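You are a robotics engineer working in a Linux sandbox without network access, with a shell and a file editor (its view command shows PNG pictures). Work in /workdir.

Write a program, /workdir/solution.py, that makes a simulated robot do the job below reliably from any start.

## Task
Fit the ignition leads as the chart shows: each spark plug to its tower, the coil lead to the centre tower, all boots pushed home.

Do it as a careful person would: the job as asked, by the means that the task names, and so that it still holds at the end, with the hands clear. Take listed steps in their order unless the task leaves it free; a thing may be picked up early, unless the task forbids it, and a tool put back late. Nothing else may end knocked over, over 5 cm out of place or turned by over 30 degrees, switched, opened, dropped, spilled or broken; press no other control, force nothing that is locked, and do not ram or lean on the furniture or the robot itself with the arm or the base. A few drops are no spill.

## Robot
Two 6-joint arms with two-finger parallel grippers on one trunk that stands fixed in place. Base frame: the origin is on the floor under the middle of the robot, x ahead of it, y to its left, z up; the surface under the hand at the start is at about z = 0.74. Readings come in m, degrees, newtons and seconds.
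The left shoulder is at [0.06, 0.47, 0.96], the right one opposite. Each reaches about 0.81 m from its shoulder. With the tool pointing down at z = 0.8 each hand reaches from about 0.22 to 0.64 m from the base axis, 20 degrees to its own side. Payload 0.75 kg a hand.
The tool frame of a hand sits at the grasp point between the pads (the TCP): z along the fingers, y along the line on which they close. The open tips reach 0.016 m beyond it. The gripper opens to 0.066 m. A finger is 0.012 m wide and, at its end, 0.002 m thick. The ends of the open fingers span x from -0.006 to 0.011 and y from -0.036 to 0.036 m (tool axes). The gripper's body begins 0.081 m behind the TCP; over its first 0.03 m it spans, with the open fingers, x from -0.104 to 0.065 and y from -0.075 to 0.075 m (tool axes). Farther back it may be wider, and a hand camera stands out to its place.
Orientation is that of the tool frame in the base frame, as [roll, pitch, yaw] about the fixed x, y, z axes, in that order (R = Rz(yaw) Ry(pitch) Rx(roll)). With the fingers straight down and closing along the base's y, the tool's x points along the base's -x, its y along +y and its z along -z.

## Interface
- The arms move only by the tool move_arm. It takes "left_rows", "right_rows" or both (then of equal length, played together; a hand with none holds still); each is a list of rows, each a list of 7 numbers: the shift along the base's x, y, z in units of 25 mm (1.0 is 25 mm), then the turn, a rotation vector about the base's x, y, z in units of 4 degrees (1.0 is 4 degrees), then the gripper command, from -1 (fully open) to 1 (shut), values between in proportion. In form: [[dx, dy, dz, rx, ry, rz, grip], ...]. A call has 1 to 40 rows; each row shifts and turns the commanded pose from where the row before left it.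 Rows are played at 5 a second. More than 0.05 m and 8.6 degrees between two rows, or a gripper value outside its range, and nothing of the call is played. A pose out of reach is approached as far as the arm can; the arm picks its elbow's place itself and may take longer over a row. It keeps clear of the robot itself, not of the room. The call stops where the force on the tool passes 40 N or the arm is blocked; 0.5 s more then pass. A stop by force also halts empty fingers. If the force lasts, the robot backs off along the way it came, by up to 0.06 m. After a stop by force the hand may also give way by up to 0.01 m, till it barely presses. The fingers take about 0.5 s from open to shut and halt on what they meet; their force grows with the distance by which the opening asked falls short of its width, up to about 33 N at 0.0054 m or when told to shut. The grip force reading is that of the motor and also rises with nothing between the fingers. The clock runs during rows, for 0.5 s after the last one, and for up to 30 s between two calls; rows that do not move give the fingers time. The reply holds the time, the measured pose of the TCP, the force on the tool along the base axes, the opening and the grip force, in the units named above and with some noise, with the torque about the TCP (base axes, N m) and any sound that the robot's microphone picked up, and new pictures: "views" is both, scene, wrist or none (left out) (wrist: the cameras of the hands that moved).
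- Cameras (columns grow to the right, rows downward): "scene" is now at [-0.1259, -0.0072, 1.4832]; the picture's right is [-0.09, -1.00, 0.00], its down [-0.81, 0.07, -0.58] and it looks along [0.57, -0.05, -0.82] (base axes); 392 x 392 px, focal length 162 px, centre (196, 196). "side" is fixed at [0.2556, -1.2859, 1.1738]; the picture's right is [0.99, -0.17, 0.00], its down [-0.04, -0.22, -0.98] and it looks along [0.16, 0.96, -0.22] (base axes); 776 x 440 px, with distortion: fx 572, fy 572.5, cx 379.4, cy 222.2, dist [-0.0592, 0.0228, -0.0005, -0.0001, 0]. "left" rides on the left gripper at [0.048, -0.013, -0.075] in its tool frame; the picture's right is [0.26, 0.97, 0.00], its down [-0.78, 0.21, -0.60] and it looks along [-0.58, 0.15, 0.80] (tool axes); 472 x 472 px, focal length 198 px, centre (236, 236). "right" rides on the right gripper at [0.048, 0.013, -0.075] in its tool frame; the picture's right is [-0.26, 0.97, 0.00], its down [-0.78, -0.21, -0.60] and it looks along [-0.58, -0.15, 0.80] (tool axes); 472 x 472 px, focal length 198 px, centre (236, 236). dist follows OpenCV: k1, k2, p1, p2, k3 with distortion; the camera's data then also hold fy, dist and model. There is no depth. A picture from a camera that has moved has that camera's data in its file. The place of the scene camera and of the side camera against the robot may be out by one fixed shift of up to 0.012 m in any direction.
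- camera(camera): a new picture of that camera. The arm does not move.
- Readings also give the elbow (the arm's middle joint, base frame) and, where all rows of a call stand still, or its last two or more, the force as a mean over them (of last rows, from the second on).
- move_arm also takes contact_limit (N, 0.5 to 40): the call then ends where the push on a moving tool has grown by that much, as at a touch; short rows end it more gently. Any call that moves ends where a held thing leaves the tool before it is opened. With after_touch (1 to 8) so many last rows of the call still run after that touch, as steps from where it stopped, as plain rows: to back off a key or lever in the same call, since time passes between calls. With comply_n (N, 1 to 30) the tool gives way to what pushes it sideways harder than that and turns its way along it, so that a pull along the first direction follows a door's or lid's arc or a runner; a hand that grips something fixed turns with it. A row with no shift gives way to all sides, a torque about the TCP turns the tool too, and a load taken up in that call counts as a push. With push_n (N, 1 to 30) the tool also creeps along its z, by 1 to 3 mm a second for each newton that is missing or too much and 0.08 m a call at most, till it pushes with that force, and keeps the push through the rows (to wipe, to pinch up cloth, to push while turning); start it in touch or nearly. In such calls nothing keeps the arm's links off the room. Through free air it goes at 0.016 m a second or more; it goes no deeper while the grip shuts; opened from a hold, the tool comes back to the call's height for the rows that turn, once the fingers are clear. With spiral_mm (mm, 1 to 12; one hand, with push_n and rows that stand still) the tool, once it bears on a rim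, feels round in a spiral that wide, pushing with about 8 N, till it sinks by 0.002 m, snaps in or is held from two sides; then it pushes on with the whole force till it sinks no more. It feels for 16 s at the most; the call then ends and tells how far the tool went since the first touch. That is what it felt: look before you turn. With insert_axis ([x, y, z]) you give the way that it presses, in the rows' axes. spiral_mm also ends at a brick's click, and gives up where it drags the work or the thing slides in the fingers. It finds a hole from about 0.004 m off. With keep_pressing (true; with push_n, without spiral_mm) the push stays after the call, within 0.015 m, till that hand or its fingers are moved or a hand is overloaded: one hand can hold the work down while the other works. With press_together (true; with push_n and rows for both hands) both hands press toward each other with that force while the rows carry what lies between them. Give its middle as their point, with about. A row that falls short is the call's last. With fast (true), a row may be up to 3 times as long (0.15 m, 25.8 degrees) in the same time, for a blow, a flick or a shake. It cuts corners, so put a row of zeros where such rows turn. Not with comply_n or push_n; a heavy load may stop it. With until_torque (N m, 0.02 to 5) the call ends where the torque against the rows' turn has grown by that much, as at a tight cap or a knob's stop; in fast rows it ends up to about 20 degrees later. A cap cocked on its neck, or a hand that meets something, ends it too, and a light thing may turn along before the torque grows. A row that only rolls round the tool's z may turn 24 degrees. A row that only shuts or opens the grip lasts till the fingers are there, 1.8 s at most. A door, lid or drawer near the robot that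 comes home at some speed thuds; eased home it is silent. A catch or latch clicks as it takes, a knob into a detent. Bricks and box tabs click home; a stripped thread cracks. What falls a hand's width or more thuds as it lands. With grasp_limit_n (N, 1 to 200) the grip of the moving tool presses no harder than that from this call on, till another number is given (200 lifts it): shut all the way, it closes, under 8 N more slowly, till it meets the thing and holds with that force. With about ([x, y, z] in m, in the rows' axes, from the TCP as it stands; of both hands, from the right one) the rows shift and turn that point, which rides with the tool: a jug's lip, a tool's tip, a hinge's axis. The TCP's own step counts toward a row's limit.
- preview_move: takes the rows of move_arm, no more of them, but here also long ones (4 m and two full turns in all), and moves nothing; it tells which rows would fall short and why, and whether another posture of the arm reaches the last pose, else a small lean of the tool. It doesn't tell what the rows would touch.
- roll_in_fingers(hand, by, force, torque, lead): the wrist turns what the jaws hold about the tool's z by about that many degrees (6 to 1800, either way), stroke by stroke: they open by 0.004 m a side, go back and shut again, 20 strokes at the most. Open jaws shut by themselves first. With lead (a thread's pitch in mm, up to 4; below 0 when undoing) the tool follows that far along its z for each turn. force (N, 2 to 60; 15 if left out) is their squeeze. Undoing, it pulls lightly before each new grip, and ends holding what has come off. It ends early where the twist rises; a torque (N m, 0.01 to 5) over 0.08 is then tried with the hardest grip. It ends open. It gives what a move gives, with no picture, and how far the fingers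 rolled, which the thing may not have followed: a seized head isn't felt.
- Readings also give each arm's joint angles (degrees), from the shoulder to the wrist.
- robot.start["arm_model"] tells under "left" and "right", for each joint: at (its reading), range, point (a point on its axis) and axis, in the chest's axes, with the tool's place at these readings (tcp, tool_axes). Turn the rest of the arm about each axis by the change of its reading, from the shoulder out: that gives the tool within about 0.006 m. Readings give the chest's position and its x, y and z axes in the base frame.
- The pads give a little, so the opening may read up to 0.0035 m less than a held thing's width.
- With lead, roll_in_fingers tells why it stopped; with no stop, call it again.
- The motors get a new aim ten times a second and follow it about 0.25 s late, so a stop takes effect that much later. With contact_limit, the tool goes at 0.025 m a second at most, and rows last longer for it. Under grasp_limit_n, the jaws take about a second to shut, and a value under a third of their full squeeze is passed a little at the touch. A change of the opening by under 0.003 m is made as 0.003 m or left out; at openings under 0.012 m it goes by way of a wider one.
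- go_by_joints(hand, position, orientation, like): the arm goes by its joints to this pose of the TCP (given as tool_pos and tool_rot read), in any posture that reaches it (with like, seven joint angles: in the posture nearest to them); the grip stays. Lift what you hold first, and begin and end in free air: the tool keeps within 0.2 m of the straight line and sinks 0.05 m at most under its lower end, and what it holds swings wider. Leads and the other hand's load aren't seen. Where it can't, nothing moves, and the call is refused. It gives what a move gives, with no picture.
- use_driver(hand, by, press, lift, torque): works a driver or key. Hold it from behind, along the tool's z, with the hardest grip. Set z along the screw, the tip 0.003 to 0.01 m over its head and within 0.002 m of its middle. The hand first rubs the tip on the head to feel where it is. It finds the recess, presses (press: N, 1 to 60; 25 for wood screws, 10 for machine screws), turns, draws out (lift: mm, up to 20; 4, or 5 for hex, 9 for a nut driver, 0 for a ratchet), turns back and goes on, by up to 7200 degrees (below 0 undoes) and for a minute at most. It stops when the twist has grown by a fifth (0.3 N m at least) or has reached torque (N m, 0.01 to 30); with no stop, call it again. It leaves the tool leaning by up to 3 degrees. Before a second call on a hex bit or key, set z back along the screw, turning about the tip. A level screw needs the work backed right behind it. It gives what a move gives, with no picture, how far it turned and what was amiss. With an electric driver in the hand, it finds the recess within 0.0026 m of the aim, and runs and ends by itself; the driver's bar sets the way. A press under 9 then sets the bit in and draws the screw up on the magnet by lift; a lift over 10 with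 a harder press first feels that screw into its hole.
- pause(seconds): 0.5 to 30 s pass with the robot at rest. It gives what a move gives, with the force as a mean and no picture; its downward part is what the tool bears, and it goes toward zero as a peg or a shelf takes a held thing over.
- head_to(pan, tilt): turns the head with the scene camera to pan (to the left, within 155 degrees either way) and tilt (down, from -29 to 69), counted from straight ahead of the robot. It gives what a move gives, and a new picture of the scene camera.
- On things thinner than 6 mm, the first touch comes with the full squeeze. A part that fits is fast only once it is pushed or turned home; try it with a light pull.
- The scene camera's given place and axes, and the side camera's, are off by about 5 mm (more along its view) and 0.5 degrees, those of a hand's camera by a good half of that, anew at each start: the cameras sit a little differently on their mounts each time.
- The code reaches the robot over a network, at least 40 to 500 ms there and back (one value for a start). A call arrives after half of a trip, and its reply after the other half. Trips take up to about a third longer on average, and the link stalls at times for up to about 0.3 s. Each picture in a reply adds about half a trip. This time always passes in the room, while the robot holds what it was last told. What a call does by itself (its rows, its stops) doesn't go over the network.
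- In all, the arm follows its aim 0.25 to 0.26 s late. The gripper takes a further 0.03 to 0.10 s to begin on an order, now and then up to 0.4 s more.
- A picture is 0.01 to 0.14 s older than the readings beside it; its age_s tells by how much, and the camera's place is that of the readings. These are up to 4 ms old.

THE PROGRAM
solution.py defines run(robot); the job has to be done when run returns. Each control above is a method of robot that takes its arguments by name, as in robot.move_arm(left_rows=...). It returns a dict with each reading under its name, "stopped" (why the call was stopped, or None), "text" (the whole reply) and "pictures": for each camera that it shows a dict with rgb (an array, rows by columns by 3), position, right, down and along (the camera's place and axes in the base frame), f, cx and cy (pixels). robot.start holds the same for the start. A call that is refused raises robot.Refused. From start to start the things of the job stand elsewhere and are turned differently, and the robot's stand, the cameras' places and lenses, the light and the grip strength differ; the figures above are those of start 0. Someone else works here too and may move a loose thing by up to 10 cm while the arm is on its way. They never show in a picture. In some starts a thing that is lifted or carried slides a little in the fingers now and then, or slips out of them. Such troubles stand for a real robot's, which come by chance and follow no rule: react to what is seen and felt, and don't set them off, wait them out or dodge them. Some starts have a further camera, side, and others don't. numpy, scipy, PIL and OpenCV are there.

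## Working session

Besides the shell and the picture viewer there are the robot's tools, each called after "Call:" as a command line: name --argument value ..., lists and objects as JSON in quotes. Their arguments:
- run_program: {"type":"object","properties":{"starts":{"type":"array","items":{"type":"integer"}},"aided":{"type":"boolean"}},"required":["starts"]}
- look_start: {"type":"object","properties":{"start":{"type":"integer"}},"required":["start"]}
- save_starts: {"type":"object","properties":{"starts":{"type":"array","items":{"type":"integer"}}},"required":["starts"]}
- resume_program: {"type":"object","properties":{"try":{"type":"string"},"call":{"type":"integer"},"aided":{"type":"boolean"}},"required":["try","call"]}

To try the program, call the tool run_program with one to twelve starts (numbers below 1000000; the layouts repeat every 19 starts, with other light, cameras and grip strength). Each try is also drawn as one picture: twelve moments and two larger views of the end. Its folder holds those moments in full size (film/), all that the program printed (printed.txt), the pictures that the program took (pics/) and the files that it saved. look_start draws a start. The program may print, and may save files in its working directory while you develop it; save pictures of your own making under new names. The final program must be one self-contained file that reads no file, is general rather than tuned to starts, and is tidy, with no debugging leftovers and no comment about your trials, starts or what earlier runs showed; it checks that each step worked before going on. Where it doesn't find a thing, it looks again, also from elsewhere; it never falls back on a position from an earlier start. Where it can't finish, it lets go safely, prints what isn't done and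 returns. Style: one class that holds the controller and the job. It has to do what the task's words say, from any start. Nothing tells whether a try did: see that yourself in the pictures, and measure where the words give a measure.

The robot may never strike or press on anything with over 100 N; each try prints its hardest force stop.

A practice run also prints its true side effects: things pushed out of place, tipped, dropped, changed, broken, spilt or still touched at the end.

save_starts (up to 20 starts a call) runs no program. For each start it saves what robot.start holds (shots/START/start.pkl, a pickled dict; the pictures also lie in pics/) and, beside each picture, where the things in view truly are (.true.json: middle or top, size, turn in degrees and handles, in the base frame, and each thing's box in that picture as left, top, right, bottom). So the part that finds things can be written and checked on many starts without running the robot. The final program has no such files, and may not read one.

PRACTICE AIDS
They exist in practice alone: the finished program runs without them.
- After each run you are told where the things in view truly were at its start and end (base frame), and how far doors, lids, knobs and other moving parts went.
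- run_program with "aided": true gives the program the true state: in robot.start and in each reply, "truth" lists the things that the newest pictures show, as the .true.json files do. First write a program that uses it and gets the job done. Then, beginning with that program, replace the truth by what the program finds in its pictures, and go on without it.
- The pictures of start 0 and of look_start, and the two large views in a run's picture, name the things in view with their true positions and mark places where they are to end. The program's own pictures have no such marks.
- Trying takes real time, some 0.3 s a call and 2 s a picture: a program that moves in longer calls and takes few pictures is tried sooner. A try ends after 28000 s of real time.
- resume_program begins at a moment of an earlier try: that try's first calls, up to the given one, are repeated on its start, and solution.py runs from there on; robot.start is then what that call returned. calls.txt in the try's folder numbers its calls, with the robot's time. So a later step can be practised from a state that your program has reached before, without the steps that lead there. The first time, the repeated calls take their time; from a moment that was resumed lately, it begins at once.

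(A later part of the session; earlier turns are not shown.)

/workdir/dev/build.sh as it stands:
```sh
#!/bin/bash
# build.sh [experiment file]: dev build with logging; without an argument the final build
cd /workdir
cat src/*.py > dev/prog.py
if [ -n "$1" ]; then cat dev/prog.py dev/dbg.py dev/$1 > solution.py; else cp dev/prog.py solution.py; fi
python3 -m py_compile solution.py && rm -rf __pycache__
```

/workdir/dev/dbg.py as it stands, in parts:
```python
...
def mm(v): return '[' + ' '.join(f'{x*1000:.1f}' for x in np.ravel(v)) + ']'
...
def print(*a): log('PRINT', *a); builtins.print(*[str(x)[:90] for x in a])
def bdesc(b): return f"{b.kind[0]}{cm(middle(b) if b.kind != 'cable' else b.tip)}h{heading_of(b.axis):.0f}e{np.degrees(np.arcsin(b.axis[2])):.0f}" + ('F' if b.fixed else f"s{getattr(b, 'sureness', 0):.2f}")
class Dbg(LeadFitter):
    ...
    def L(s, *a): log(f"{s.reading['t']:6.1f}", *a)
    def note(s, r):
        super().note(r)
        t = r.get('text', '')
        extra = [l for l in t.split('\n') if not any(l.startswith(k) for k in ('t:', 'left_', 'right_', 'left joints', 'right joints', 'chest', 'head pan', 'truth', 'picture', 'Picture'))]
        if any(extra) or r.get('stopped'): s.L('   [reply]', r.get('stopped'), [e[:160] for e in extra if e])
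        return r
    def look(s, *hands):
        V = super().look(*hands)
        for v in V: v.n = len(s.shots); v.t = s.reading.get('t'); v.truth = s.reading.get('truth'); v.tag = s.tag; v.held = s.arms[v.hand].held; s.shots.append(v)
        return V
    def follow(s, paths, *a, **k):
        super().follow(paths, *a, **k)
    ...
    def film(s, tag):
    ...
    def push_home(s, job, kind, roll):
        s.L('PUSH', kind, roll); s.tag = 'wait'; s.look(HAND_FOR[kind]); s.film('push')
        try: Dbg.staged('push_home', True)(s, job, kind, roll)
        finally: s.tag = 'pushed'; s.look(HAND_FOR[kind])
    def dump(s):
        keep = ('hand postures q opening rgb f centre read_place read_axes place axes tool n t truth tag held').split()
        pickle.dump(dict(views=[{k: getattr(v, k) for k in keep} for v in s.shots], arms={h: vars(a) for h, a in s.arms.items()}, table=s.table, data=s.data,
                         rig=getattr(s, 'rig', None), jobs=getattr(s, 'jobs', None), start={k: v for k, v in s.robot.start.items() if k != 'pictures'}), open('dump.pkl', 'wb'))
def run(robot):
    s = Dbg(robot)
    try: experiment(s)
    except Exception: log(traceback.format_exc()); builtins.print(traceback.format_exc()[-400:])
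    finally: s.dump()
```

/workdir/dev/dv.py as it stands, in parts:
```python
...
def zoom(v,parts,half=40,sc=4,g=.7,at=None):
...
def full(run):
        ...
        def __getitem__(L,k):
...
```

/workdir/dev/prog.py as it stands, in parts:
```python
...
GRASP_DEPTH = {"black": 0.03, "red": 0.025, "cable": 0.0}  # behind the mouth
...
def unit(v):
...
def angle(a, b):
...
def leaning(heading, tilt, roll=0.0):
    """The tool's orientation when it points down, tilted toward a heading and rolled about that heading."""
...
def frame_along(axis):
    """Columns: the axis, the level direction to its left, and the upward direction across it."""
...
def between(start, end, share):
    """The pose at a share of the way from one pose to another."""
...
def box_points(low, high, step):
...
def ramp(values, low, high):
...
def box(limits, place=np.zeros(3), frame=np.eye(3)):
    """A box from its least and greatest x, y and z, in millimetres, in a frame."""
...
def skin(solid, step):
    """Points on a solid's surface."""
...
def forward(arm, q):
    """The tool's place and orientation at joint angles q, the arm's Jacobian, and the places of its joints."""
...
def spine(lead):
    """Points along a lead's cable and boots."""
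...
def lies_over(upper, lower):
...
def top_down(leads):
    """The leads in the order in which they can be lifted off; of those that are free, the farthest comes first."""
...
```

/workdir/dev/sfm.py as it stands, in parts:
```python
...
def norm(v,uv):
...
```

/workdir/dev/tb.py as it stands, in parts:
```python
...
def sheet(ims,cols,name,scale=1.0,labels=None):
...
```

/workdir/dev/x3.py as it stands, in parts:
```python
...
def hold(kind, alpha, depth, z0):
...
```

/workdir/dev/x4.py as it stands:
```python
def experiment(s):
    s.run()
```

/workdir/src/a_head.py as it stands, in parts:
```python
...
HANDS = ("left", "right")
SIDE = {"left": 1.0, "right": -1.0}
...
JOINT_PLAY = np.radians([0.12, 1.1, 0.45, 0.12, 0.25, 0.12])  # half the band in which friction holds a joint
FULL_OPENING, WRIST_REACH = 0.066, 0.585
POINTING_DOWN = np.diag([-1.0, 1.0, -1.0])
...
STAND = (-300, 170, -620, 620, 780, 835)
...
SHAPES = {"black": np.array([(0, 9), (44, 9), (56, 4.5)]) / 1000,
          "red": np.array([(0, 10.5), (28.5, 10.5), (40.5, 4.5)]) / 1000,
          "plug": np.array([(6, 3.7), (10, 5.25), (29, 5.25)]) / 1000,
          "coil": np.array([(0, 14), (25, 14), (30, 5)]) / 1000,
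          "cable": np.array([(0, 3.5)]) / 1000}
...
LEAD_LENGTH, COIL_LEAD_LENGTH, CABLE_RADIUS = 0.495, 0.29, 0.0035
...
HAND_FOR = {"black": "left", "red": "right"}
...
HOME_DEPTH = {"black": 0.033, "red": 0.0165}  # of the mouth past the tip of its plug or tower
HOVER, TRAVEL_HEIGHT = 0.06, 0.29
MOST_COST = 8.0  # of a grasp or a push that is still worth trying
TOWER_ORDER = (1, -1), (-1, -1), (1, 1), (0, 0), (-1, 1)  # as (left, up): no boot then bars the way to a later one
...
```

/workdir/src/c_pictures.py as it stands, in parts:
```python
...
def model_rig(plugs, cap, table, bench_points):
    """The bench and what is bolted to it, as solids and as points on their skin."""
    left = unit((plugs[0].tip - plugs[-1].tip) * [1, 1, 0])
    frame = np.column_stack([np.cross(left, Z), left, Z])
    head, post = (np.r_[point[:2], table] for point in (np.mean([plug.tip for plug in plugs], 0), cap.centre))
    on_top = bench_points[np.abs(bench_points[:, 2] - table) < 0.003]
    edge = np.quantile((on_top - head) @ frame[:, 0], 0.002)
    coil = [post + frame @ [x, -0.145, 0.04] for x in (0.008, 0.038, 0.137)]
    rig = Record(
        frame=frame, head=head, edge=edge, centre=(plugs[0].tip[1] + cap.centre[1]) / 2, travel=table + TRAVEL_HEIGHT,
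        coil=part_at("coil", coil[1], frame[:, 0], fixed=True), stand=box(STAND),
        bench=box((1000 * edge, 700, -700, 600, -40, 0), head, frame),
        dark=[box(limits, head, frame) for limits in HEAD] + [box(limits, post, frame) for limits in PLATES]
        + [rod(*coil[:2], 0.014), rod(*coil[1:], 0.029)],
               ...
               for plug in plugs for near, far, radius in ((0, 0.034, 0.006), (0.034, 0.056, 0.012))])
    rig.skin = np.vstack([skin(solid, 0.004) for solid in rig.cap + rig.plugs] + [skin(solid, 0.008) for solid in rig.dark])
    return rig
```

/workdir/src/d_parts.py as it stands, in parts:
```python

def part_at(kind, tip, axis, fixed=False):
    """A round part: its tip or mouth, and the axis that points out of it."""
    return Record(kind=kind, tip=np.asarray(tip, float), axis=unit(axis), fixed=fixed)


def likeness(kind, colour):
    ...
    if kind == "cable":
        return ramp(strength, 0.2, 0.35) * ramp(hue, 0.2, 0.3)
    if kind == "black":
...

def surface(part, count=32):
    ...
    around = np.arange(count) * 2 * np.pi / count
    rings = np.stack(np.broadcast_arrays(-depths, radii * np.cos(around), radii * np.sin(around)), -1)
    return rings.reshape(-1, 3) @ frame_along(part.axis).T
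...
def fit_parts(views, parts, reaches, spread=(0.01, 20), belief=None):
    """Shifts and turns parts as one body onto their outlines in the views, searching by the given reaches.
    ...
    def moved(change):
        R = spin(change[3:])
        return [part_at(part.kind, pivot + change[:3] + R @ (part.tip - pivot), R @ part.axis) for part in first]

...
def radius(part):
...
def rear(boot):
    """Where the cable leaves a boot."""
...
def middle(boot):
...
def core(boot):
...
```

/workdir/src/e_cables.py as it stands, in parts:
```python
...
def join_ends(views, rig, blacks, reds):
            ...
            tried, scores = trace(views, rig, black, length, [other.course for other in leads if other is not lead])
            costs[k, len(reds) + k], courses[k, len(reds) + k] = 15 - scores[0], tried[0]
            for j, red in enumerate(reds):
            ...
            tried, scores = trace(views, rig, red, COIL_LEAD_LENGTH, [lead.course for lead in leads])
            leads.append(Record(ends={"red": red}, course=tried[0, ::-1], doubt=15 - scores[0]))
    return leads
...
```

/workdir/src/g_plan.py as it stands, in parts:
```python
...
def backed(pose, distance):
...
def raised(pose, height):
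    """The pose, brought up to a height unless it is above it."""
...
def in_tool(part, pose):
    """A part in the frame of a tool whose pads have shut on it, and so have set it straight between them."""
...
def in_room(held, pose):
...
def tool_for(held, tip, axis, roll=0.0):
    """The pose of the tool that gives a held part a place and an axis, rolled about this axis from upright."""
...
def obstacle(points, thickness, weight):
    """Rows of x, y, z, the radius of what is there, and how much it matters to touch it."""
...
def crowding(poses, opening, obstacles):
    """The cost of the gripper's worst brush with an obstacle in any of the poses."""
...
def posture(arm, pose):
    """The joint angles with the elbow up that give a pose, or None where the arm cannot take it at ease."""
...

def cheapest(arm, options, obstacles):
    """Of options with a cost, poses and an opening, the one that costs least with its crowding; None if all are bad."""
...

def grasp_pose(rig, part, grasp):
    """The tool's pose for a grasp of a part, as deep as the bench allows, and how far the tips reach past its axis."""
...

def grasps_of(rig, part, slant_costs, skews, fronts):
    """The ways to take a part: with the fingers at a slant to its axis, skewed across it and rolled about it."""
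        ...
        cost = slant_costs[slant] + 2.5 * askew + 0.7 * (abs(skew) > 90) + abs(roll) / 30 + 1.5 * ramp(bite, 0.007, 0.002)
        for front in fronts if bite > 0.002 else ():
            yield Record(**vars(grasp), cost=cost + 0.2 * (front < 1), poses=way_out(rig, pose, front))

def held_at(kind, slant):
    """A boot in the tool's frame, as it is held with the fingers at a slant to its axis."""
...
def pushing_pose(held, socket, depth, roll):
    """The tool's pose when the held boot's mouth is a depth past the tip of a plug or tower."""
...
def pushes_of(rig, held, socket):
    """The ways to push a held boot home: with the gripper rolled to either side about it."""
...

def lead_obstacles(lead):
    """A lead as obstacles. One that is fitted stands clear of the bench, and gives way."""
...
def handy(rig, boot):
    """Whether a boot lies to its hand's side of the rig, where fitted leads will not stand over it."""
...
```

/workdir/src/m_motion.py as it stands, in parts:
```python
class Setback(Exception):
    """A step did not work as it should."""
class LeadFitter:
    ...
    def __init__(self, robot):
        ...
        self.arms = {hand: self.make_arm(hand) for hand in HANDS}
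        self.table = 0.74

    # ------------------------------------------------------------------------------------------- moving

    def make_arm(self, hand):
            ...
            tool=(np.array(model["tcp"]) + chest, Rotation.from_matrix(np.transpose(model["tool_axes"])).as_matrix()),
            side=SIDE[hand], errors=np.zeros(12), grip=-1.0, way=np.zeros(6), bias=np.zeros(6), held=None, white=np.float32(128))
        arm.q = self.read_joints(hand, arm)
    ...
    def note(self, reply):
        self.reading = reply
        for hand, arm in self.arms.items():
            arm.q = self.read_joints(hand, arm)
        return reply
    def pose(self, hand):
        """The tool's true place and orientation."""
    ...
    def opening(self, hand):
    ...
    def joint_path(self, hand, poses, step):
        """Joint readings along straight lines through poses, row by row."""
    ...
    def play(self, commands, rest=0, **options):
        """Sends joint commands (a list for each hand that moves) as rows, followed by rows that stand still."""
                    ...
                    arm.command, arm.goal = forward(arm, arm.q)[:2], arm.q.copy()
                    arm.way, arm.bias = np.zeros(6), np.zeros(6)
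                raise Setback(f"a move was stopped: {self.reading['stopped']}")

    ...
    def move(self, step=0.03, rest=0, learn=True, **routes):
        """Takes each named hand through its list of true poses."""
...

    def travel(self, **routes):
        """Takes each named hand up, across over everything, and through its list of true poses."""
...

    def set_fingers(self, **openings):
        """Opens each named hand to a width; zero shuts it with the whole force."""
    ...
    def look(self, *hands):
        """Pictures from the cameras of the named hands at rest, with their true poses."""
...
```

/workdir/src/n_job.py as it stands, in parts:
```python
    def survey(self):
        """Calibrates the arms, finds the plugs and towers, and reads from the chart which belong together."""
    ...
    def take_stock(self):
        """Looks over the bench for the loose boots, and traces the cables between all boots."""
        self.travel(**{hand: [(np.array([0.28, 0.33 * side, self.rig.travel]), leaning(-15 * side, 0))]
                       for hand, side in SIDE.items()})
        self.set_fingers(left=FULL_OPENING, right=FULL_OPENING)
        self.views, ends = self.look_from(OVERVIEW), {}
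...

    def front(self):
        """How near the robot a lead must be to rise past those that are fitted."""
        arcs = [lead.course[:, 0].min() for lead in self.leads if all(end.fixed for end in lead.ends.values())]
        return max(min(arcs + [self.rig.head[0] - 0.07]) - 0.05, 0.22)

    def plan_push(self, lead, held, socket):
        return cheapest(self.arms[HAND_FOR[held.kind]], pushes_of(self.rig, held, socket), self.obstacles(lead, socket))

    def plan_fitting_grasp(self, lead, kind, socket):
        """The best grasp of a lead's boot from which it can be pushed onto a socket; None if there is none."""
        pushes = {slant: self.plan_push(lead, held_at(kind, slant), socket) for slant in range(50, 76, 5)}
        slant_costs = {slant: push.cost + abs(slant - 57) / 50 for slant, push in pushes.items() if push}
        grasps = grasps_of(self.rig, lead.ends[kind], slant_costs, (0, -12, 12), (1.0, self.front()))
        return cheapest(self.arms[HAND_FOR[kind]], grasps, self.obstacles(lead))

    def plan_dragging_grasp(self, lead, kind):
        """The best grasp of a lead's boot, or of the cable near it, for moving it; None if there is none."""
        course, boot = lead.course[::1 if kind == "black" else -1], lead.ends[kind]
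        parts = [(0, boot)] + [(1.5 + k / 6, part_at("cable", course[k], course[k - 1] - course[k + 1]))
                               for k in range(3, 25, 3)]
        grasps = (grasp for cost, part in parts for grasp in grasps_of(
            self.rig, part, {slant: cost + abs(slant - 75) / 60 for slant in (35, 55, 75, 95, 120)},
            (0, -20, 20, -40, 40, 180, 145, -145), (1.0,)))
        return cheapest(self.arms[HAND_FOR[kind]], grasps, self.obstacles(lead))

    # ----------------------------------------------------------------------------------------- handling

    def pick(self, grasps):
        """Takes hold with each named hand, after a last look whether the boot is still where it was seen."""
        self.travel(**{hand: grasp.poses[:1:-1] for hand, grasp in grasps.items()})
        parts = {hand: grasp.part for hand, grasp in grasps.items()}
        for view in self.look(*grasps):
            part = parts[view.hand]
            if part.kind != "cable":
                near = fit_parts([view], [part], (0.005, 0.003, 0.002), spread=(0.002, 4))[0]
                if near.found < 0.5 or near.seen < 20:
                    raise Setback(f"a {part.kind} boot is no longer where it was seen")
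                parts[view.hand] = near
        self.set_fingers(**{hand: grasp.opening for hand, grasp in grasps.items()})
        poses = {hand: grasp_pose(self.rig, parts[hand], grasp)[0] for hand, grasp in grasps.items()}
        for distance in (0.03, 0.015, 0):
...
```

View /workdir/v/a.png

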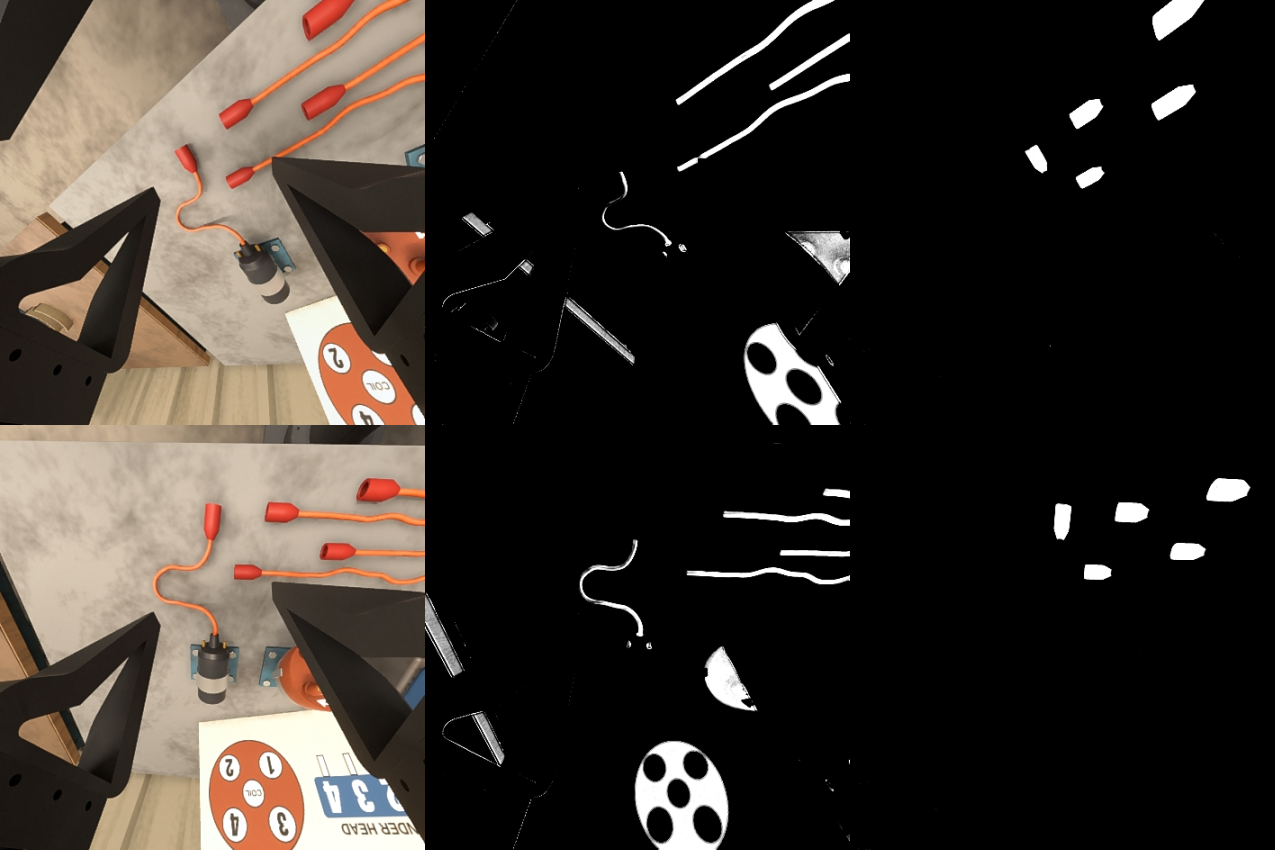

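```bash
cd /workdir && python3 - <<'E'
import re
def sub(f,a,b,n=1):
    t=open(f).read(); assert t.count(a)>=1,(f,a); open(f,'w').write(t.replace(a,b) if n==0 else t.replace(a,b,n))
sub('src/d_parts.py','return ramp(strength, 0.2, 0.35) * ramp(hue, 0.2, 0.3)','return ramp(strength, 0.14, 0.27) * ramp(hue, 0.2, 0.3)')
sub('src/d_parts.py','''def part_at(kind, tip, axis, fixed=False):
    """A round part: its tip or mouth, and the axis that points out of it."""
    return Record(kind=kind, tip=np.asarray(tip, float), axis=unit(axis), fixed=fixed)''','''def part_at(kind, tip, axis, fixed=False, width=1.0):
    """A round part: its tip or mouth, the axis that points out of it, and the width to which it is squeezed."""
    return Record(kind=kind, tip=np.asarray(tip, float), axis=unit(axis), fixed=fixed, width=width)''')
sub('src/d_parts.py','''    rings = np.stack(np.broadcast_arrays(-depths, radii * np.cos(around), radii * np.sin(around)), -1)''','''    across = np.minimum(radii, part.width / 2) * np.cos(around)
    rings = np.stack(np.broadcast_arrays(-depths, across, radii * np.sin(around)), -1)''')
sub('src/d_parts.py','''        return [part_at(part.kind, pivot + change[:3] + R @ (part.tip - pivot), R @ part.axis) for part in first]''','''        return [part_at(part.kind, pivot + change[:3] + R @ (part.tip - pivot), R @ part.axis, width=part.width)
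                for part in first]''')
open('src/d_parts.py','a').write('''

def refit_held(view, held):
    """A boot between the pads, in the tool's frame, fitted to the picture of that hand's camera."""
    place, R = view.tool
    local = Record(**{**vars(view), "place": (view.place - place) @ R, "axes": R.T @ view.axes})
    grasped = held.tip - GRASP_DEPTH[held.kind] * held.axis

    def between_pads(boot):
        return [boot.tip[1] / 0.0003, boot.axis[1] / 0.01]

    guesses = [part_at(held.kind, grasped + shift + GRASP_DEPTH[held.kind] * held.axis, held.axis, width=view.opening + 0.001)
               for shift in np.outer([0, -0.004, 0.004], unit(held.axis - Z * 0))]
    fits = [fit_parts([local], [guess], (0.006, 0.004, 0.002), (0.0012, 2.5), between_pads)[0] for guess in guesses[:1]]
    return max(fits, key=lambda boot: boot.found)
''')
sub('src/e_cables.py','costs[k, len(reds) + k], courses[k, len(reds) + k] = 15 - scores[0], tried[0]','costs[k, len(reds) + k], courses[k, len(reds) + k] = 40 - scores[0], tried[0]')
sub('src/e_cables.py','doubt=15 - scores[0]','doubt=40 - scores[0]')
E
cat > dev/t.py <<'E'
from dv import *
ims=[];lab=[]
for run in ('009_start14','009_start4'):
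    s,V=full(run)
    idx=[k for k in range(len(V)) if list.__getitem__(V,k).tag in('wait',)]+[k for k in range(len(V)) if list.__getitem__(V,k).tag in('picked',)][-2:]
    for k in idx:
        v=V[k]; v.held.width=1; b=refit_held(v,v.held)
        fr=frame_along(v.held.axis)
        print(run,v.tag,b.kind,((b.tip-v.held.tip)@fr*1000).round(1),(b.axis@fr*57.3).round(1)[1:],b.seen,round(b.found,2))
        place,R=v.tool; L=Record(**{**vars(v), "place": (v.place - place) @ R, "axes": R.T @ v.axes})
        L.rgb=(v.rgb*(.6+.4*v.free[...,None])).astype(np.uint8)
        ims.append(zoom(L,[b],half=70,sc=2,g=.6)); lab.append(f'{run[9:]} {v.tag}')
sheet(ims,4,'a',labels=lab)
E
bash dev/build.sh x4.py; cd dev && python3 t.py | cut -c1-170
```

```text
009_start14 wait red [ 0.1 -0.  -0.3] [ 0.5 -1.1] 32 0.5
009_start14 wait black [ 0.4 -0.1  0.4] [-0.4  0.2] 49 0.77
009_start14 picked red [ 0.2  0.1 -0.4] [ 0.2 -0.3] 31 0.54
009_start14 picked black [0.3 0.3 0.9] [-0.3 -0.1] 49 0.71
009_start4 wait red [-0.6 -0.3  3.1] [0.2 0.8] 29 0.52
009_start4 wait black [-3.3  0.1 -0.7] [-0.2 -4.1] 53 0.7
009_start4 picked red [-0.7  0.2  1.3] [-0.3  0.2] 27 0.56
009_start4 picked black [-0.2  0.1  0.1] [0.7 0.1] 47 0.6
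```

View /workdir/v/a.png

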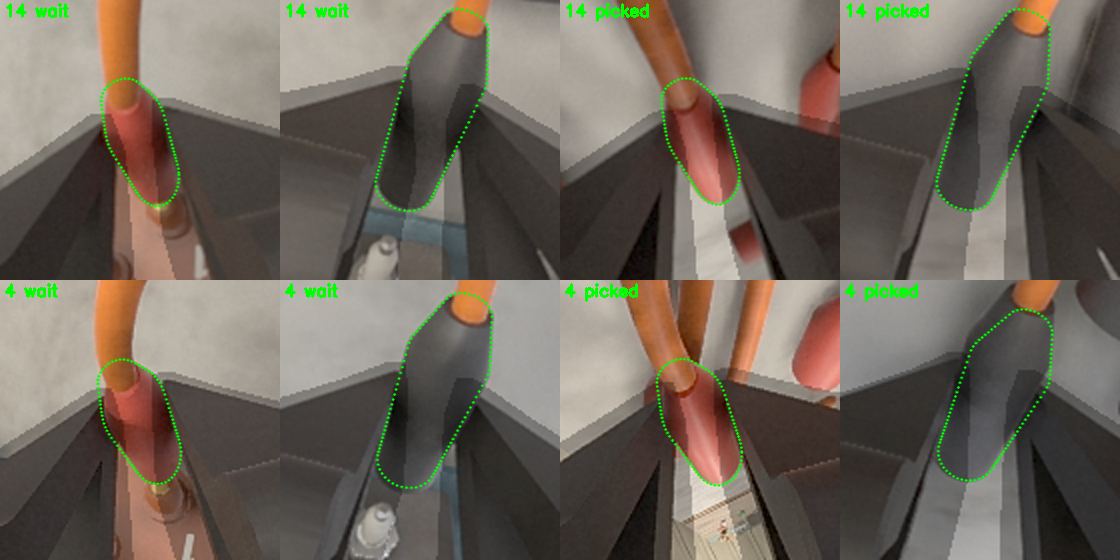

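```bash
cd /workdir && python3 - <<'E'
def sub(f,a,b,n=1):
    t=open(f).read(); assert t.count(a)>=1,(f,a); open(f,'w').write(t.replace(a,b) if n==0 else t.replace(a,b,n))
def cut(f,a,b,new):
    t=open(f).read(); i=t.index(a); j=t.index(b,i) if b else len(t); open(f,'w').write(t[:i]+new+t[j:])
cut('src/d_parts.py','def refit_held',None,'''def refit_held(view, held):
    """A boot between the pads, in the tool's frame, fitted to the picture of that hand's camera."""
    place, R = view.tool
    from_tool = Record(**{**vars(view), "place": (view.place - place) @ R, "axes": R.T @ view.axes})
    squeezed = part_at(held.kind, held.tip, held.axis, width=view.opening + 0.001)
    return fit_parts([from_tool], [squeezed], (0.008, 0.005, 0.003, 0.002), (0.0012, 2.5),
                     lambda boot: [boot.tip[1] / 0.0003, boot.axis[1] / 0.01])[0]
''')
sub('src/a_head.py','''FULL_OPENING, WRIST''','''JOINT_STIFFNESS = np.degrees([3.0, 4.0, 4.2, 0.9, 2.9, 0.9])  # N m a radian
FULL_OPENING, WRIST''')
sub('src/a_head.py','''HOVER, TRAVEL_HEIGHT = 0.06, 0.29
''','''HOVER, TRAVEL_HEIGHT = 0.045, 0.29
AIMS = np.array([(0, 0), (0, 3), (0, -3), (3, 0), (-3, 0), (0, 6), (0, -6)]) / 1000  # tried in turn, as (left, up)
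''')
sub('src/a_head.py','MOST_COST = 8.0  # of a grasp or a push that is still worth trying','FAIR_COST, MOST_COST = 4.0, 9.0  # of a grasp or a push that is good enough, and that is still worth trying')
sub('src/c_pictures.py','''[skin(solid, 0.008) for solid in rig.dark])''','''[skin(solid, 0.008) for solid in rig.dark]
                         + [skin(box((100, *STAND[1:])), 0.015)])''')
cut('src/g_plan.py','def cheapest','def grasp_pose','''def within_reach(arm, pose):
    """The pose, drawn toward the shoulder as far as the arm needs."""
    for share in np.arange(0, 0.4, 0.03):
        drawn = pose[0] + share * (arm.points[1] - pose[0]) * [1, 1, 0], pose[1]
        if posture(arm, drawn) is not None:
            return drawn
    return pose


def cheapest(arm, options, obstacles):
    """Of options with a cost, poses and an opening, the one that costs least with its crowding; None if all are bad.

    An option costs more for each time that the arm has failed with one like it.
    """
    best, least, obstacles = None, MOST_COST, np.vstack(obstacles)
    for option in sorted(options, key=lambda option: option.cost):
        if option.cost >= least:
            break
        place, R = option.poses[0]
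        cost = option.cost + sum(norm(place - failed[0]) < 0.012 and norm(R - failed[1]) < 0.2 for failed in arm.failed)
        first = crowding(option.poses[:1], option.opening, obstacles)
        if cost + first < least:
            cost += max(first, crowding(option.poses[1:], option.opening, obstacles))
            if cost < least and all(posture(arm, pose) is not None for pose in option.poses[::len(option.poses) - 1]):
                best, least = option, cost
    if best:
        best.cost = least
    return best


def way_out(rig, pose, front):
    """Poses from a grasp back along the fingers, then toward the robot as far as front, and up."""
    place, R = backed(pose, HOVER)
    clear = raised((np.r_[min(place[0], front), place[1:]], R), rig.head[2] + 0.055)
    return [pose, backed(pose, HOVER / 2), (place, R), between((place, R), clear, 0.5)] + [
        raised(clear, height) for height in np.linspace(clear[0][2], rig.head[2] + 0.2, 4)]


''')
sub('src/g_plan.py','def grasps_of(rig, part, slant_costs, skews, fronts):','def grasps_of(rig, part, slant_costs, skews, front):')
sub('src/g_plan.py','''        for front in fronts if bite > 0.002 else ():
            yield Record(**vars(grasp), cost=cost + 0.2 * (front < 1), poses=way_out(rig, pose, front))''','''        if bite > 0.002:
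            yield Record(**vars(grasp), cost=cost, poses=way_out(rig, pose, front))''')
cut('src/g_plan.py','def lead_obstacles',None,'''def is_fitted(lead):
    return len(lead.ends) == 2 and all(end.fixed for end in lead.ends.values())


def lead_obstacles(lead):
    """A lead as obstacles. The cable of one that is fitted stands clear of the bench, and gives way."""
    cable = np.vstack([lead.course, (lead.course[1:] + lead.course[:-1]) / 2])
    return np.vstack([obstacle(cable, CABLE_RADIUS, 0.15 if is_fitted(lead) else 2)]
                     + [obstacle(core(end), radius(end), 6 if end.fixed else 3) for end in lead.ends.values()])


def free_spot(rig, boot, across, above, below):
    """A place for a boot's middle before the rig, near a given y, clear of other leads and not across those above."""
    now, left = middle(boot), across - rig.head[1]
    spots = box_points((rig.edge + 0.025, left - 0.045, radius(boot)), (-0.068, left + 0.046, radius(boot) + 0.001), 0.005)
    spots = rig.head + spots.reshape(-1, 3) @ rig.frame.T
    costs = 6 * np.abs(spots[:, 0] - now[0]) + 15 * np.abs(spots[:, 1] - across)
    for lead, crossing_cost in [(lead, 2) for lead in above] + [(lead, 0.2) for lead in below]:
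        others, points = lead_obstacles(lead), spine(lead)
        offsets = np.abs(spots[:, None] - others[:, :3]) - [0, 0.025, 0]
        gaps = norm(np.maximum(offsets, 0), axis=-1) - others[:, 3] - radius(boot)
        costs += (others[:, 4] * ramp(gaps, 0.016, 0) ** 2).max(1)
        ys, xs = points[np.argsort(points[:, 1])].T[1::-1]
        costs += crossing_cost * ((spots[:, 0] > np.interp(spots[:, 1], ys, xs)) != (now[0] > np.interp(now[1], ys, xs)))
    return spots[costs.argmin()]
''')
sub('src/m_motion.py','''            side=SIDE[hand], errors=np.zeros(12), grip=-1.0, way=np.zeros(6), bias=np.zeros(6), held=None, white=np.float32(128))''','''            side=SIDE[hand], errors=np.zeros(12), white=np.float32(128), grip=-1.0, way=np.zeros(6), bias=np.zeros(6),
            held=None, way_out=[], failed=[])''')
sub('src/m_motion.py','''        self.table = 0.74
''','''        self.table = 0.74
        self.snapped = False
''')
sub('src/m_motion.py','''        self.reading = reply
''','''        self.reading = reply
        self.snapped |= "snap" in reply["text"]
''')
sub('src/m_motion.py','''                    arm.way, arm.bias = np.zeros(6), np.zeros(6)
''','''                    arm.way = np.zeros(6)
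''')
cut('src/m_motion.py','    def travel(','    def set_fingers','''    def lean(self, hand, pose, force=np.zeros(3)):
        """Commands a pose, and on top of it the give of the joints under a push with a force."""
        arm = self.arms[hand]
        arm.goal = self.joint_path(hand, [pose], 0.03)[-1]
        give = forward(arm, arm.q)[2][:3].T @ force / JOINT_STIFFNESS
        self.play({hand: [arm.goal + arm.bias + arm.way * JOINT_PLAY + give]})

    def travel(self, **routes):
        """Takes each named hand out from where it is, across over everything, and through its list of true poses."""
        for hand, poses in routes.items():
            arm = self.arms[hand]
            leaving, arm.way_out = arm.way_out or [self.pose(hand)], []
            start, end = (within_reach(arm, raised(pose, self.table + TRAVEL_HEIGHT)) for pose in (leaving[-1], poses[0]))
            postures = [q for pose in (start, end) for q in [posture(arm, pose)] if q is not None] or [arm.q]
            halfway = (start[0] + end[0]) / 2, forward(arm, np.mean(postures, 0))[1]
            routes[hand] = [*leaving, start, within_reach(arm, halfway), end, *poses]
        self.move(step=0.04, **routes)

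    def withdraw(self, *hands):
        """Takes the named hands up and to their own sides, clear of the work."""
        self.travel(**{hand: [(np.array([0.28, 0.33 * SIDE[hand], self.table + TRAVEL_HEIGHT]), leaning(-15 * SIDE[hand], 0))]
                       for hand in hands})

''')
sub('src/n_job.py','''        self.travel(**{hand: [(np.array([0.28, 0.33 * side, self.rig.travel]), leaning(-15 * side, 0))]
                       for hand, side in SIDE.items()})
''','''        self.withdraw(*HANDS)
''')
cut('src/n_job.py','    def front(self)',None,'''    def front(self):
        """How near the robot a hand or a lead must be to rise past the leads that are fitted."""
        arcs = [lead.course[:, 0].min() for lead in self.leads if is_fitted(lead)]
        return max(min(arcs) - 0.075, 0.225) if arcs else 1.0

    def plan_push(self, lead, held, socket):
        return cheapest(self.arms[HAND_FOR[held.kind]], pushes_of(self.rig, held, socket), self.obstacles(lead, socket))

    def plan_fitting_grasp(self, lead, kind, socket):
        """The best grasp of a lead's boot from which it can be pushed onto a socket; None if there is none."""
        pushes = {slant: self.plan_push(lead, held_at(kind, slant), socket) for slant in range(50, 76, 5)}
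        slant_costs = {slant: push.cost + abs(slant - 57) / 50 for slant, push in pushes.items() if push}
        grasps = grasps_of(self.rig, lead.ends[kind], slant_costs, (0, -12, 12), 1.0 if from_coil(lead) else self.front())
        return cheapest(self.arms[HAND_FOR[kind]], grasps, self.obstacles(lead))

    def plan_dragging_grasp(self, lead, kind):
        """The best grasp of a lead's boot, or of the cable near it, for moving it; None if there is none."""
        course, boot = lead.course[::1 if kind == "black" else -1], lead.ends[kind]
        parts = [(0, boot)] + [(2.5 + k / 6, part_at("cable", course[k], course[k - 1] - course[k + 1]))
                               for k in range(3, 25, 3)]
        grasps = (grasp for cost, part in parts for grasp in grasps_of(
            self.rig, part, {slant: cost + abs(slant - 75) / 60 for slant in (35, 55, 75, 95, 120)},
            (0, -20, 20, -40, 40, 180, 145, -145), self.front()))
        return cheapest(self.arms[HAND_FOR[kind]], grasps, self.obstacles(lead))

    # ----------------------------------------------------------------------------------------- handling

    def pick(self, grasps):
        """Takes hold with each named hand, after a last look whether the boot is still where it was seen."""
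        self.travel(**{hand: grasp.poses[:1:-1] for hand, grasp in grasps.items()})
        parts = {hand: grasp.part for hand, grasp in grasps.items()}
        for hand, grasp in grasps.items():
            self.arms[hand].way_out = grasp.poses[2:]
            self.arms[hand].failed.append(grasp.poses[0])
        for view in self.look(*grasps):
            part = parts[view.hand]
            if part.kind != "cable":
                near = fit_parts([view], [part], (0.005, 0.003, 0.002), spread=(0.002, 4))[0]
                if near.found < 0.4 and near.seen > 20:
                    raise Setback(f"a {part.kind} boot is no longer where it was seen")
                parts[view.hand] = near
        self.set_fingers(**{hand: grasp.opening for hand, grasp in grasps.items()})
        poses = {hand: grasp_pose(self.rig, parts[hand], grasp)[0] for hand, grasp in grasps.items()}
        for distance in (0.028, 0.014, 0):
            self.move(step=0.01, learn=distance > 0, **{hand: [backed(pose, distance)] for hand, pose in poses.items()})
        self.set_fingers(**dict.fromkeys(grasps, 0))
        for hand, part in parts.items():
            self.arms[hand].held = in_tool(part, self.pose(hand))
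        self.check_holds()

    def check_holds(self):
        for hand, arm in self.arms.items():
            if arm.held and not radius(arm.held) * 0.9 - 0.001 < self.opening(hand) < 2 * radius(arm.held) + 0.003:
                raise Setback(f"the {hand} hand has no good hold of its {arm.held.kind} part")

    def carry(self, step=0.03, learn=True, **routes):
        """Moves hands that hold something, and checks that they still do."""
        self.move(step=step, learn=learn, **routes)
        self.check_holds()

    def held_part(self, hand):
        return in_room(self.arms[hand].held, self.pose(hand))

    def release(self, *hands, front=1.0):
        """Lets go, and backs off along the fingers; the way on leads toward the robot as far as front."""
        self.set_fingers(**{hand: 2 * radius(self.arms[hand].held) + 0.007 for hand in hands})
        for hand in hands:
            self.arms[hand].held, self.arms[hand].way_out = None, way_out(self.rig, self.pose(hand), front)[2:]
        self.move(step=0.015, **{hand: self.arms[hand].way_out[:1] for hand in hands})

    def drag(self, lead, kind, grasp, spot):
        """Moves one end of a lead over the bench, till its boot lies at a spot."""
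        hand = HAND_FOR[kind]
        outward, behind = unit(Y - X) if from_coil(lead) else Y * SIDE[hand], norm(grasp.part.tip - lead.ends[kind].tip)
        self.pick({hand: grasp})
        held, height = self.arms[hand].held, self.table + 0.045 + behind / 3
        start = raised(backed(self.pose(hand), 0.02), height)
        end = tool_for(held, spot + (SHAPES[kind][1, 0] / 2 - behind) * outward + 0.003 * Z, outward)
        across = np.array([end[0][0], start[0][1], start[0][2]]), between(start, end, 0.5)[1]
        self.carry(step=0.02, **{hand: [start, across, raised(end, height)]})
        self.carry(step=0.015, learn=False, **{hand: [raised(end, self.table + 0.019)]})
        self.release(hand, front=self.front())

    def span(self):
        """The way from the rear of the held red boot to that of the black one."""
        return rear(self.held_part("left")) - rear(self.held_part("right"))

    def tug(self):
        """Draws the held boots apart till the cable holds them back, as it must if they are of one lead."""
        starts, across, first = {hand: self.pose(hand) for hand in HANDS}, unit(self.span()), norm(self.span())
        for span in np.r_[np.arange(LEAD_LENGTH - 0.015, LEAD_LENGTH + 0.03, 0.005)]:
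            self.carry(step=0.02, learn=False, **{hand: [(place + SIDE[hand] * (span - first) / 2 * across, R)]
                                                  for hand, (place, R) in starts.items()})
            if span - norm(self.span()) > 0.009 and span > first + 0.008:
                return
        raise Setback("the two boots are not of one lead")

    def stretched(self, centre):
        """The poses of both hands when they hold a lead across, a little slack."""
        return {hand: tool_for(arm.held, centre + arm.side * (LEAD_LENGTH / 2 - 0.015 + SHAPES[arm.held.kind][-1, 0]) * Y,
                               arm.side * Y) for hand, arm in self.arms.items()}

    def lift_lead(self):
        """Lifts a lead by both boots, and raises it past the plugs and past the leads that are fitted."""
        low = self.table + 0.05
        self.carry(step=0.02, **{hand: [raised(backed(self.pose(hand), 0.025), low)] for hand in HANDS})
        self.tug()
        centre = rear(self.held_part("right")) + self.span() / 2
        front = min(self.front(), centre[0], self.rig.head[0] - 0.11)
        stages = [self.stretched(np.array(place)) for place in (
            (front, centre[1], low), (front, centre[1], low + 0.08), (front, self.rig.centre, self.table + 0.24))]
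        self.carry(**{hand: [stage[hand] for stage in stages] for hand in HANDS})

    def depth(self, hand, socket):
        """How far the held boot's mouth is past the tip of a plug or tower."""
        return (socket.tip - self.held_part(hand).tip) @ socket.axis

    def press(self, hand, socket, roll, most):
        """Presses the held boot along a socket with a force that grows where it sticks, till it snaps or slides.

        Gives the depth at which it first needed a firm push, or None if it never did.
        """
        arm, force, stuck_at, self.snapped = self.arms[hand], 0.0, None, False
        depth, last_depth = self.depth(hand, socket), HOME_DEPTH[arm.held.kind] + 0.005
        try:
            while force <= most and depth < last_depth and not self.snapped:
                self.lean(hand, pushing_pose(arm.held, socket, depth + 0.003, roll), -force * socket.axis)
                advance, depth = self.depth(hand, socket) - depth, self.depth(hand, socket)
                force += 3 if advance < 0.0012 and not self.snapped else 0
                if force > 7 and stuck_at is None:
                    stuck_at = depth
                    if depth < HOME_DEPTH[arm.held.kind] / 4:
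                        break
            if self.snapped:
                self.lean(hand, pushing_pose(arm.held, socket, depth + 0.003, roll), -min(force, 15) * socket.axis)
        except Setback as setback:
            print(setback)
        arm.way = np.zeros(6)
        self.lean(hand, self.pose(hand))
        return stuck_at

    def press_from_behind(self, hand, socket, roll):
        """Lets go of a boot that is part of the way on, takes the cable right behind it, and presses with more force."""
        arm = self.arms[hand]
        kind, axis = arm.held.kind, arm.held.axis
        behind = part_at(kind, [0.003, 0, 0.008] + (SHAPES[kind][-1, 0] + 0.005) * axis, axis)
        self.set_fingers(**{hand: 2 * radius(behind) + 0.005})
        for depth in HOME_DEPTH[kind] - np.array([0.016, 0.012, 0.009]):
            self.move(step=0.01, **{hand: [pushing_pose(behind, socket, depth, roll)]})
        arm.held = behind
        self.set_fingers(**{hand: 0})
        self.press(hand, socket, roll, 30)

    def push_home(self, job, kind, roll):
        """Pushes the held boot onto its socket till it snaps; where it meets the rim, it aims a little aside."""
        hand, socket, home = HAND_FOR[kind], job.sockets[kind], HOME_DEPTH[kind]
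        arm = self.arms[hand]
        for aside in AIMS:
            seen = refit_held(self.look(hand)[0], arm.held)
            arm.held = seen if seen.found > 0.3 else arm.held
            aim = part_at(socket.kind, socket.tip + frame_along(-socket.axis)[:, 1:] @ aside, socket.axis)
            for depth in (-0.017, -0.011, -0.006):
                self.carry(step=0.008, **{hand: [pushing_pose(arm.held, aim, depth, roll)]})
            stuck_at = self.press(hand, aim, roll, STAGE_ONE)
            if self.snapped or stuck_at is not None and home / 4 <= stuck_at < home:
                break
            self.carry(step=0.01, **{hand: [pushing_pose(arm.held, aim, -0.025, roll)]})
        else:
            raise Setback(f"the {kind} boot of {job.name} does not go on")
        if not self.snapped:
            self.press_from_behind(hand, socket, roll)
        job.boots[kind] = part_at(kind, socket.tip - home * socket.axis, -socket.axis, fixed=True)
        self.release(hand)
        if not self.snapped:
            print(f"the {kind} boot of {job.name} did not snap home")

    def fit(self, job, lead, grasps):
        """Takes a lead by its loose boots, brings them before their sockets, and pushes them home."""
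        self.pick({HAND_FOR[kind]: grasp for kind, grasp in grasps.items()})
        rolls, routes = {}, {}
        for kind in grasps:
            hand = HAND_FOR[kind]
            push = self.plan_push(lead, self.arms[hand].held, job.sockets[kind])
            if not push:
                raise Setback(f"the {kind} boot is held so that it cannot be pushed home")
            rolls[kind], routes[hand] = push.roll, push.poses[:-3:-1]
        if len(grasps) == 2:
            self.lift_lead()
        else:
            start, end = raised(self.pose(hand), self.table + 0.06), routes[hand][0]
            sideways = tool_for(self.arms[hand].held, np.array([0.37, start[0][1] / 2 + end[0][1] / 2, end[0][2]]), Y)
            self.carry(**{hand: [start, sideways]})
        self.carry(**{hand: route[:1] for hand, route in routes.items()})
        self.carry(step=0.015, **{hand: route[1:] for hand, route in routes.items()})
        for kind, roll in rolls.items():
            self.push_home(job, kind, roll)
            self.withdraw(HAND_FOR[kind])

    # ------------------------------------------------------------------------------------------ the job

    def lay_handy(self, lead, kind, order, most_cost):
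        """Moves one end of a lead to where it is easier to take; tells whether there was a grasp for that."""
        grasp = self.plan_dragging_grasp(lead, kind)
        if not grasp or grasp.cost > most_cost:
            return False
        far = lead.course[-1 if kind == "black" else 0]
        length = 0 if from_coil(lead) else 0.3 if any(end.fixed for end in lead.ends.values()) else LEAD_LENGTH + 0.01
        above = [other for other in order if other is not lead and lies_over(other, lead)]
        below = [other for other in self.leads if other is not lead and not any(other is upper for upper in above)]
        spot = free_spot(self.rig, lead.ends[kind], far[1] + SIDE[HAND_FOR[kind]] * length, above, below)
        self.drag(lead, kind, grasp, spot)
        return True

    def advance(self, job):
        """Does the next thing toward a job: fits a lead, or lays one of its ends handy."""
        loose = top_down([lead for lead in self.leads if not any(end.fixed for end in lead.ends.values())])
        begun = [self.rig.coil] if "black" not in job.sockets else job.boots.values()
        own = [lead for lead in self.leads if any(end is boot for end in lead.ends.values() for boot in begun)]
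        for lead in own or loose:
            if len(lead.ends) == 2:
                grasps = {kind: self.plan_fitting_grasp(lead, kind, socket)
                          for kind, socket in job.sockets.items() if kind not in job.boots}
                costs = {kind: grasp.cost if grasp else MOST_COST + 2 for kind, grasp in grasps.items()}
                for kind in sorted(costs, key=costs.get, reverse=True):
                    if costs[kind] > FAIR_COST and self.lay_handy(lead, kind, loose, costs[kind] - 2):
                        return
                if all(grasps.values()):
                    return self.fit(job, lead, grasps)
        raise Setback(f"nothing that is seen can be taken for {job.name}")

    def put_down(self):
        """Lays down whatever the hands hold."""
        hands = [hand for hand, arm in self.arms.items() if arm.held]
        if hands:
            low = {hand: self.pose(hand) for hand in hands if self.pose(hand)[0][2] < self.table + 0.08}
            if low:
                self.move(step=0.015, learn=False, **{hand: [(np.r_[place[:2], self.table + 0.02], R)] for hand, (place, R) in low.items()})
            self.release(*hands, front=self.front())

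    def run(self):
        self.survey()
        for _ in range(14):
            try:
                self.take_stock()
                undone = [job for job in self.jobs if len(job.boots) < len(job.sockets)]
                if not undone:
                    return
                self.advance(undone[0])
            except Setback as setback:
                print(setback)
                self.put_down()
''')
sub('src/g_plan.py','def is_fitted(lead):','''def from_coil(lead):
    return any(end.kind == "coil" for end in lead.ends.values())


def is_fitted(lead):''')
sub('src/a_head.py','AIMS =','STAGE_ONE = 18\nAIMS =')
# dev logging
sub('dev/dbg.py','''        for v in V: v.n = len(s.shots); v.t = s.reading.get('t'); v.truth = s.reading.get('truth'); v.tag = s.tag; v.held = s.arms[v.hand].held; s.shots.append(v)''','''        for v in V:
            v.n = len(s.shots); v.t = s.reading.get('t'); v.truth = s.reading.get('truth'); v.tag = s.tag; v.held = s.arms[v.hand].held
            s.shots.append({k: getattr(v, k) for k in 'hand postures q opening rgb f centre read_place read_axes place axes tool n t truth tag held'.split()})''')
sub('dev/dbg.py','''        keep = ('hand postures q opening rgb f centre read_place read_axes place axes tool n t truth tag held').split()
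        pickle.dump(dict(views=[{k: getattr(v, k) for k in keep} for v in s.shots],''','''        pickle.dump(dict(views=s.shots,''')
sub('dev/dbg.py',"s.tag = 'wait'; s.look(HAND_FOR[kind]); s.film('push')","s.film('push')")
sub('dev/dbg.py','''        finally: s.tag = 'pushed'; s.look(HAND_FOR[kind])
''','''        finally: s.tag = 'pushed'; s.look(HAND_FOR[kind])
    def lean(s, hand, pose, force=np.zeros(3)):
        try: super().lean(hand, pose, force)
        finally:
            so = s.socket; fr = frame_along(-so.axis); b = s.held_part(hand)
            s.L('      lean', f'{norm(force):.0f}N', 'mouth', mm((b.tip - so.tip) @ fr), 'F', (np.array(s.reading[hand + '_force']) @ fr).round(0), 'op', s.opening(hand))
    def press(s, hand, socket, roll, most):
        s.socket = socket; H = s.arms[hand].held; d0 = s.depth(hand, socket)
        r = super().press(hand, socket, roll, most)
        s.L('   PRESS', hand, 'held', mm(H.tip - GRASP_DEPTH[H.kind] * H.axis), f'slant {angle(H.axis, Z):.0f} most {most} from {d0*1000:.1f} to {s.depth(hand, socket)*1000:.1f} stuck', r and round(r * 1000, 1), 'snapped', s.snapped); return r
    def tug(s):
        a = norm(s.span())
        try: super().tug()
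        finally: s.L('   TUG', f'{a*1000:.0f} -> {norm(s.span())*1000:.0f}', *(np.round(s.reading[h + '_force']) for h in HANDS))
    def plan_fitting_grasp(s, lead, kind, socket):
        g = super().plan_fitting_grasp(lead, kind, socket); s.L('   plan', bdesc(lead.ends[kind]), g and round(g.cost, 1)); return g
''')
sub('dev/dbg.py','''extra = [l for l in t.split('\\n') if not any(l.startswith(k) for k in ('t:',''','''extra = [l for l in t.split('\\n') if not any(l.startswith(k) for k in ('stops so far', 't:',''')
E
bash dev/build.sh x4.py
```

```text
(no output)
```

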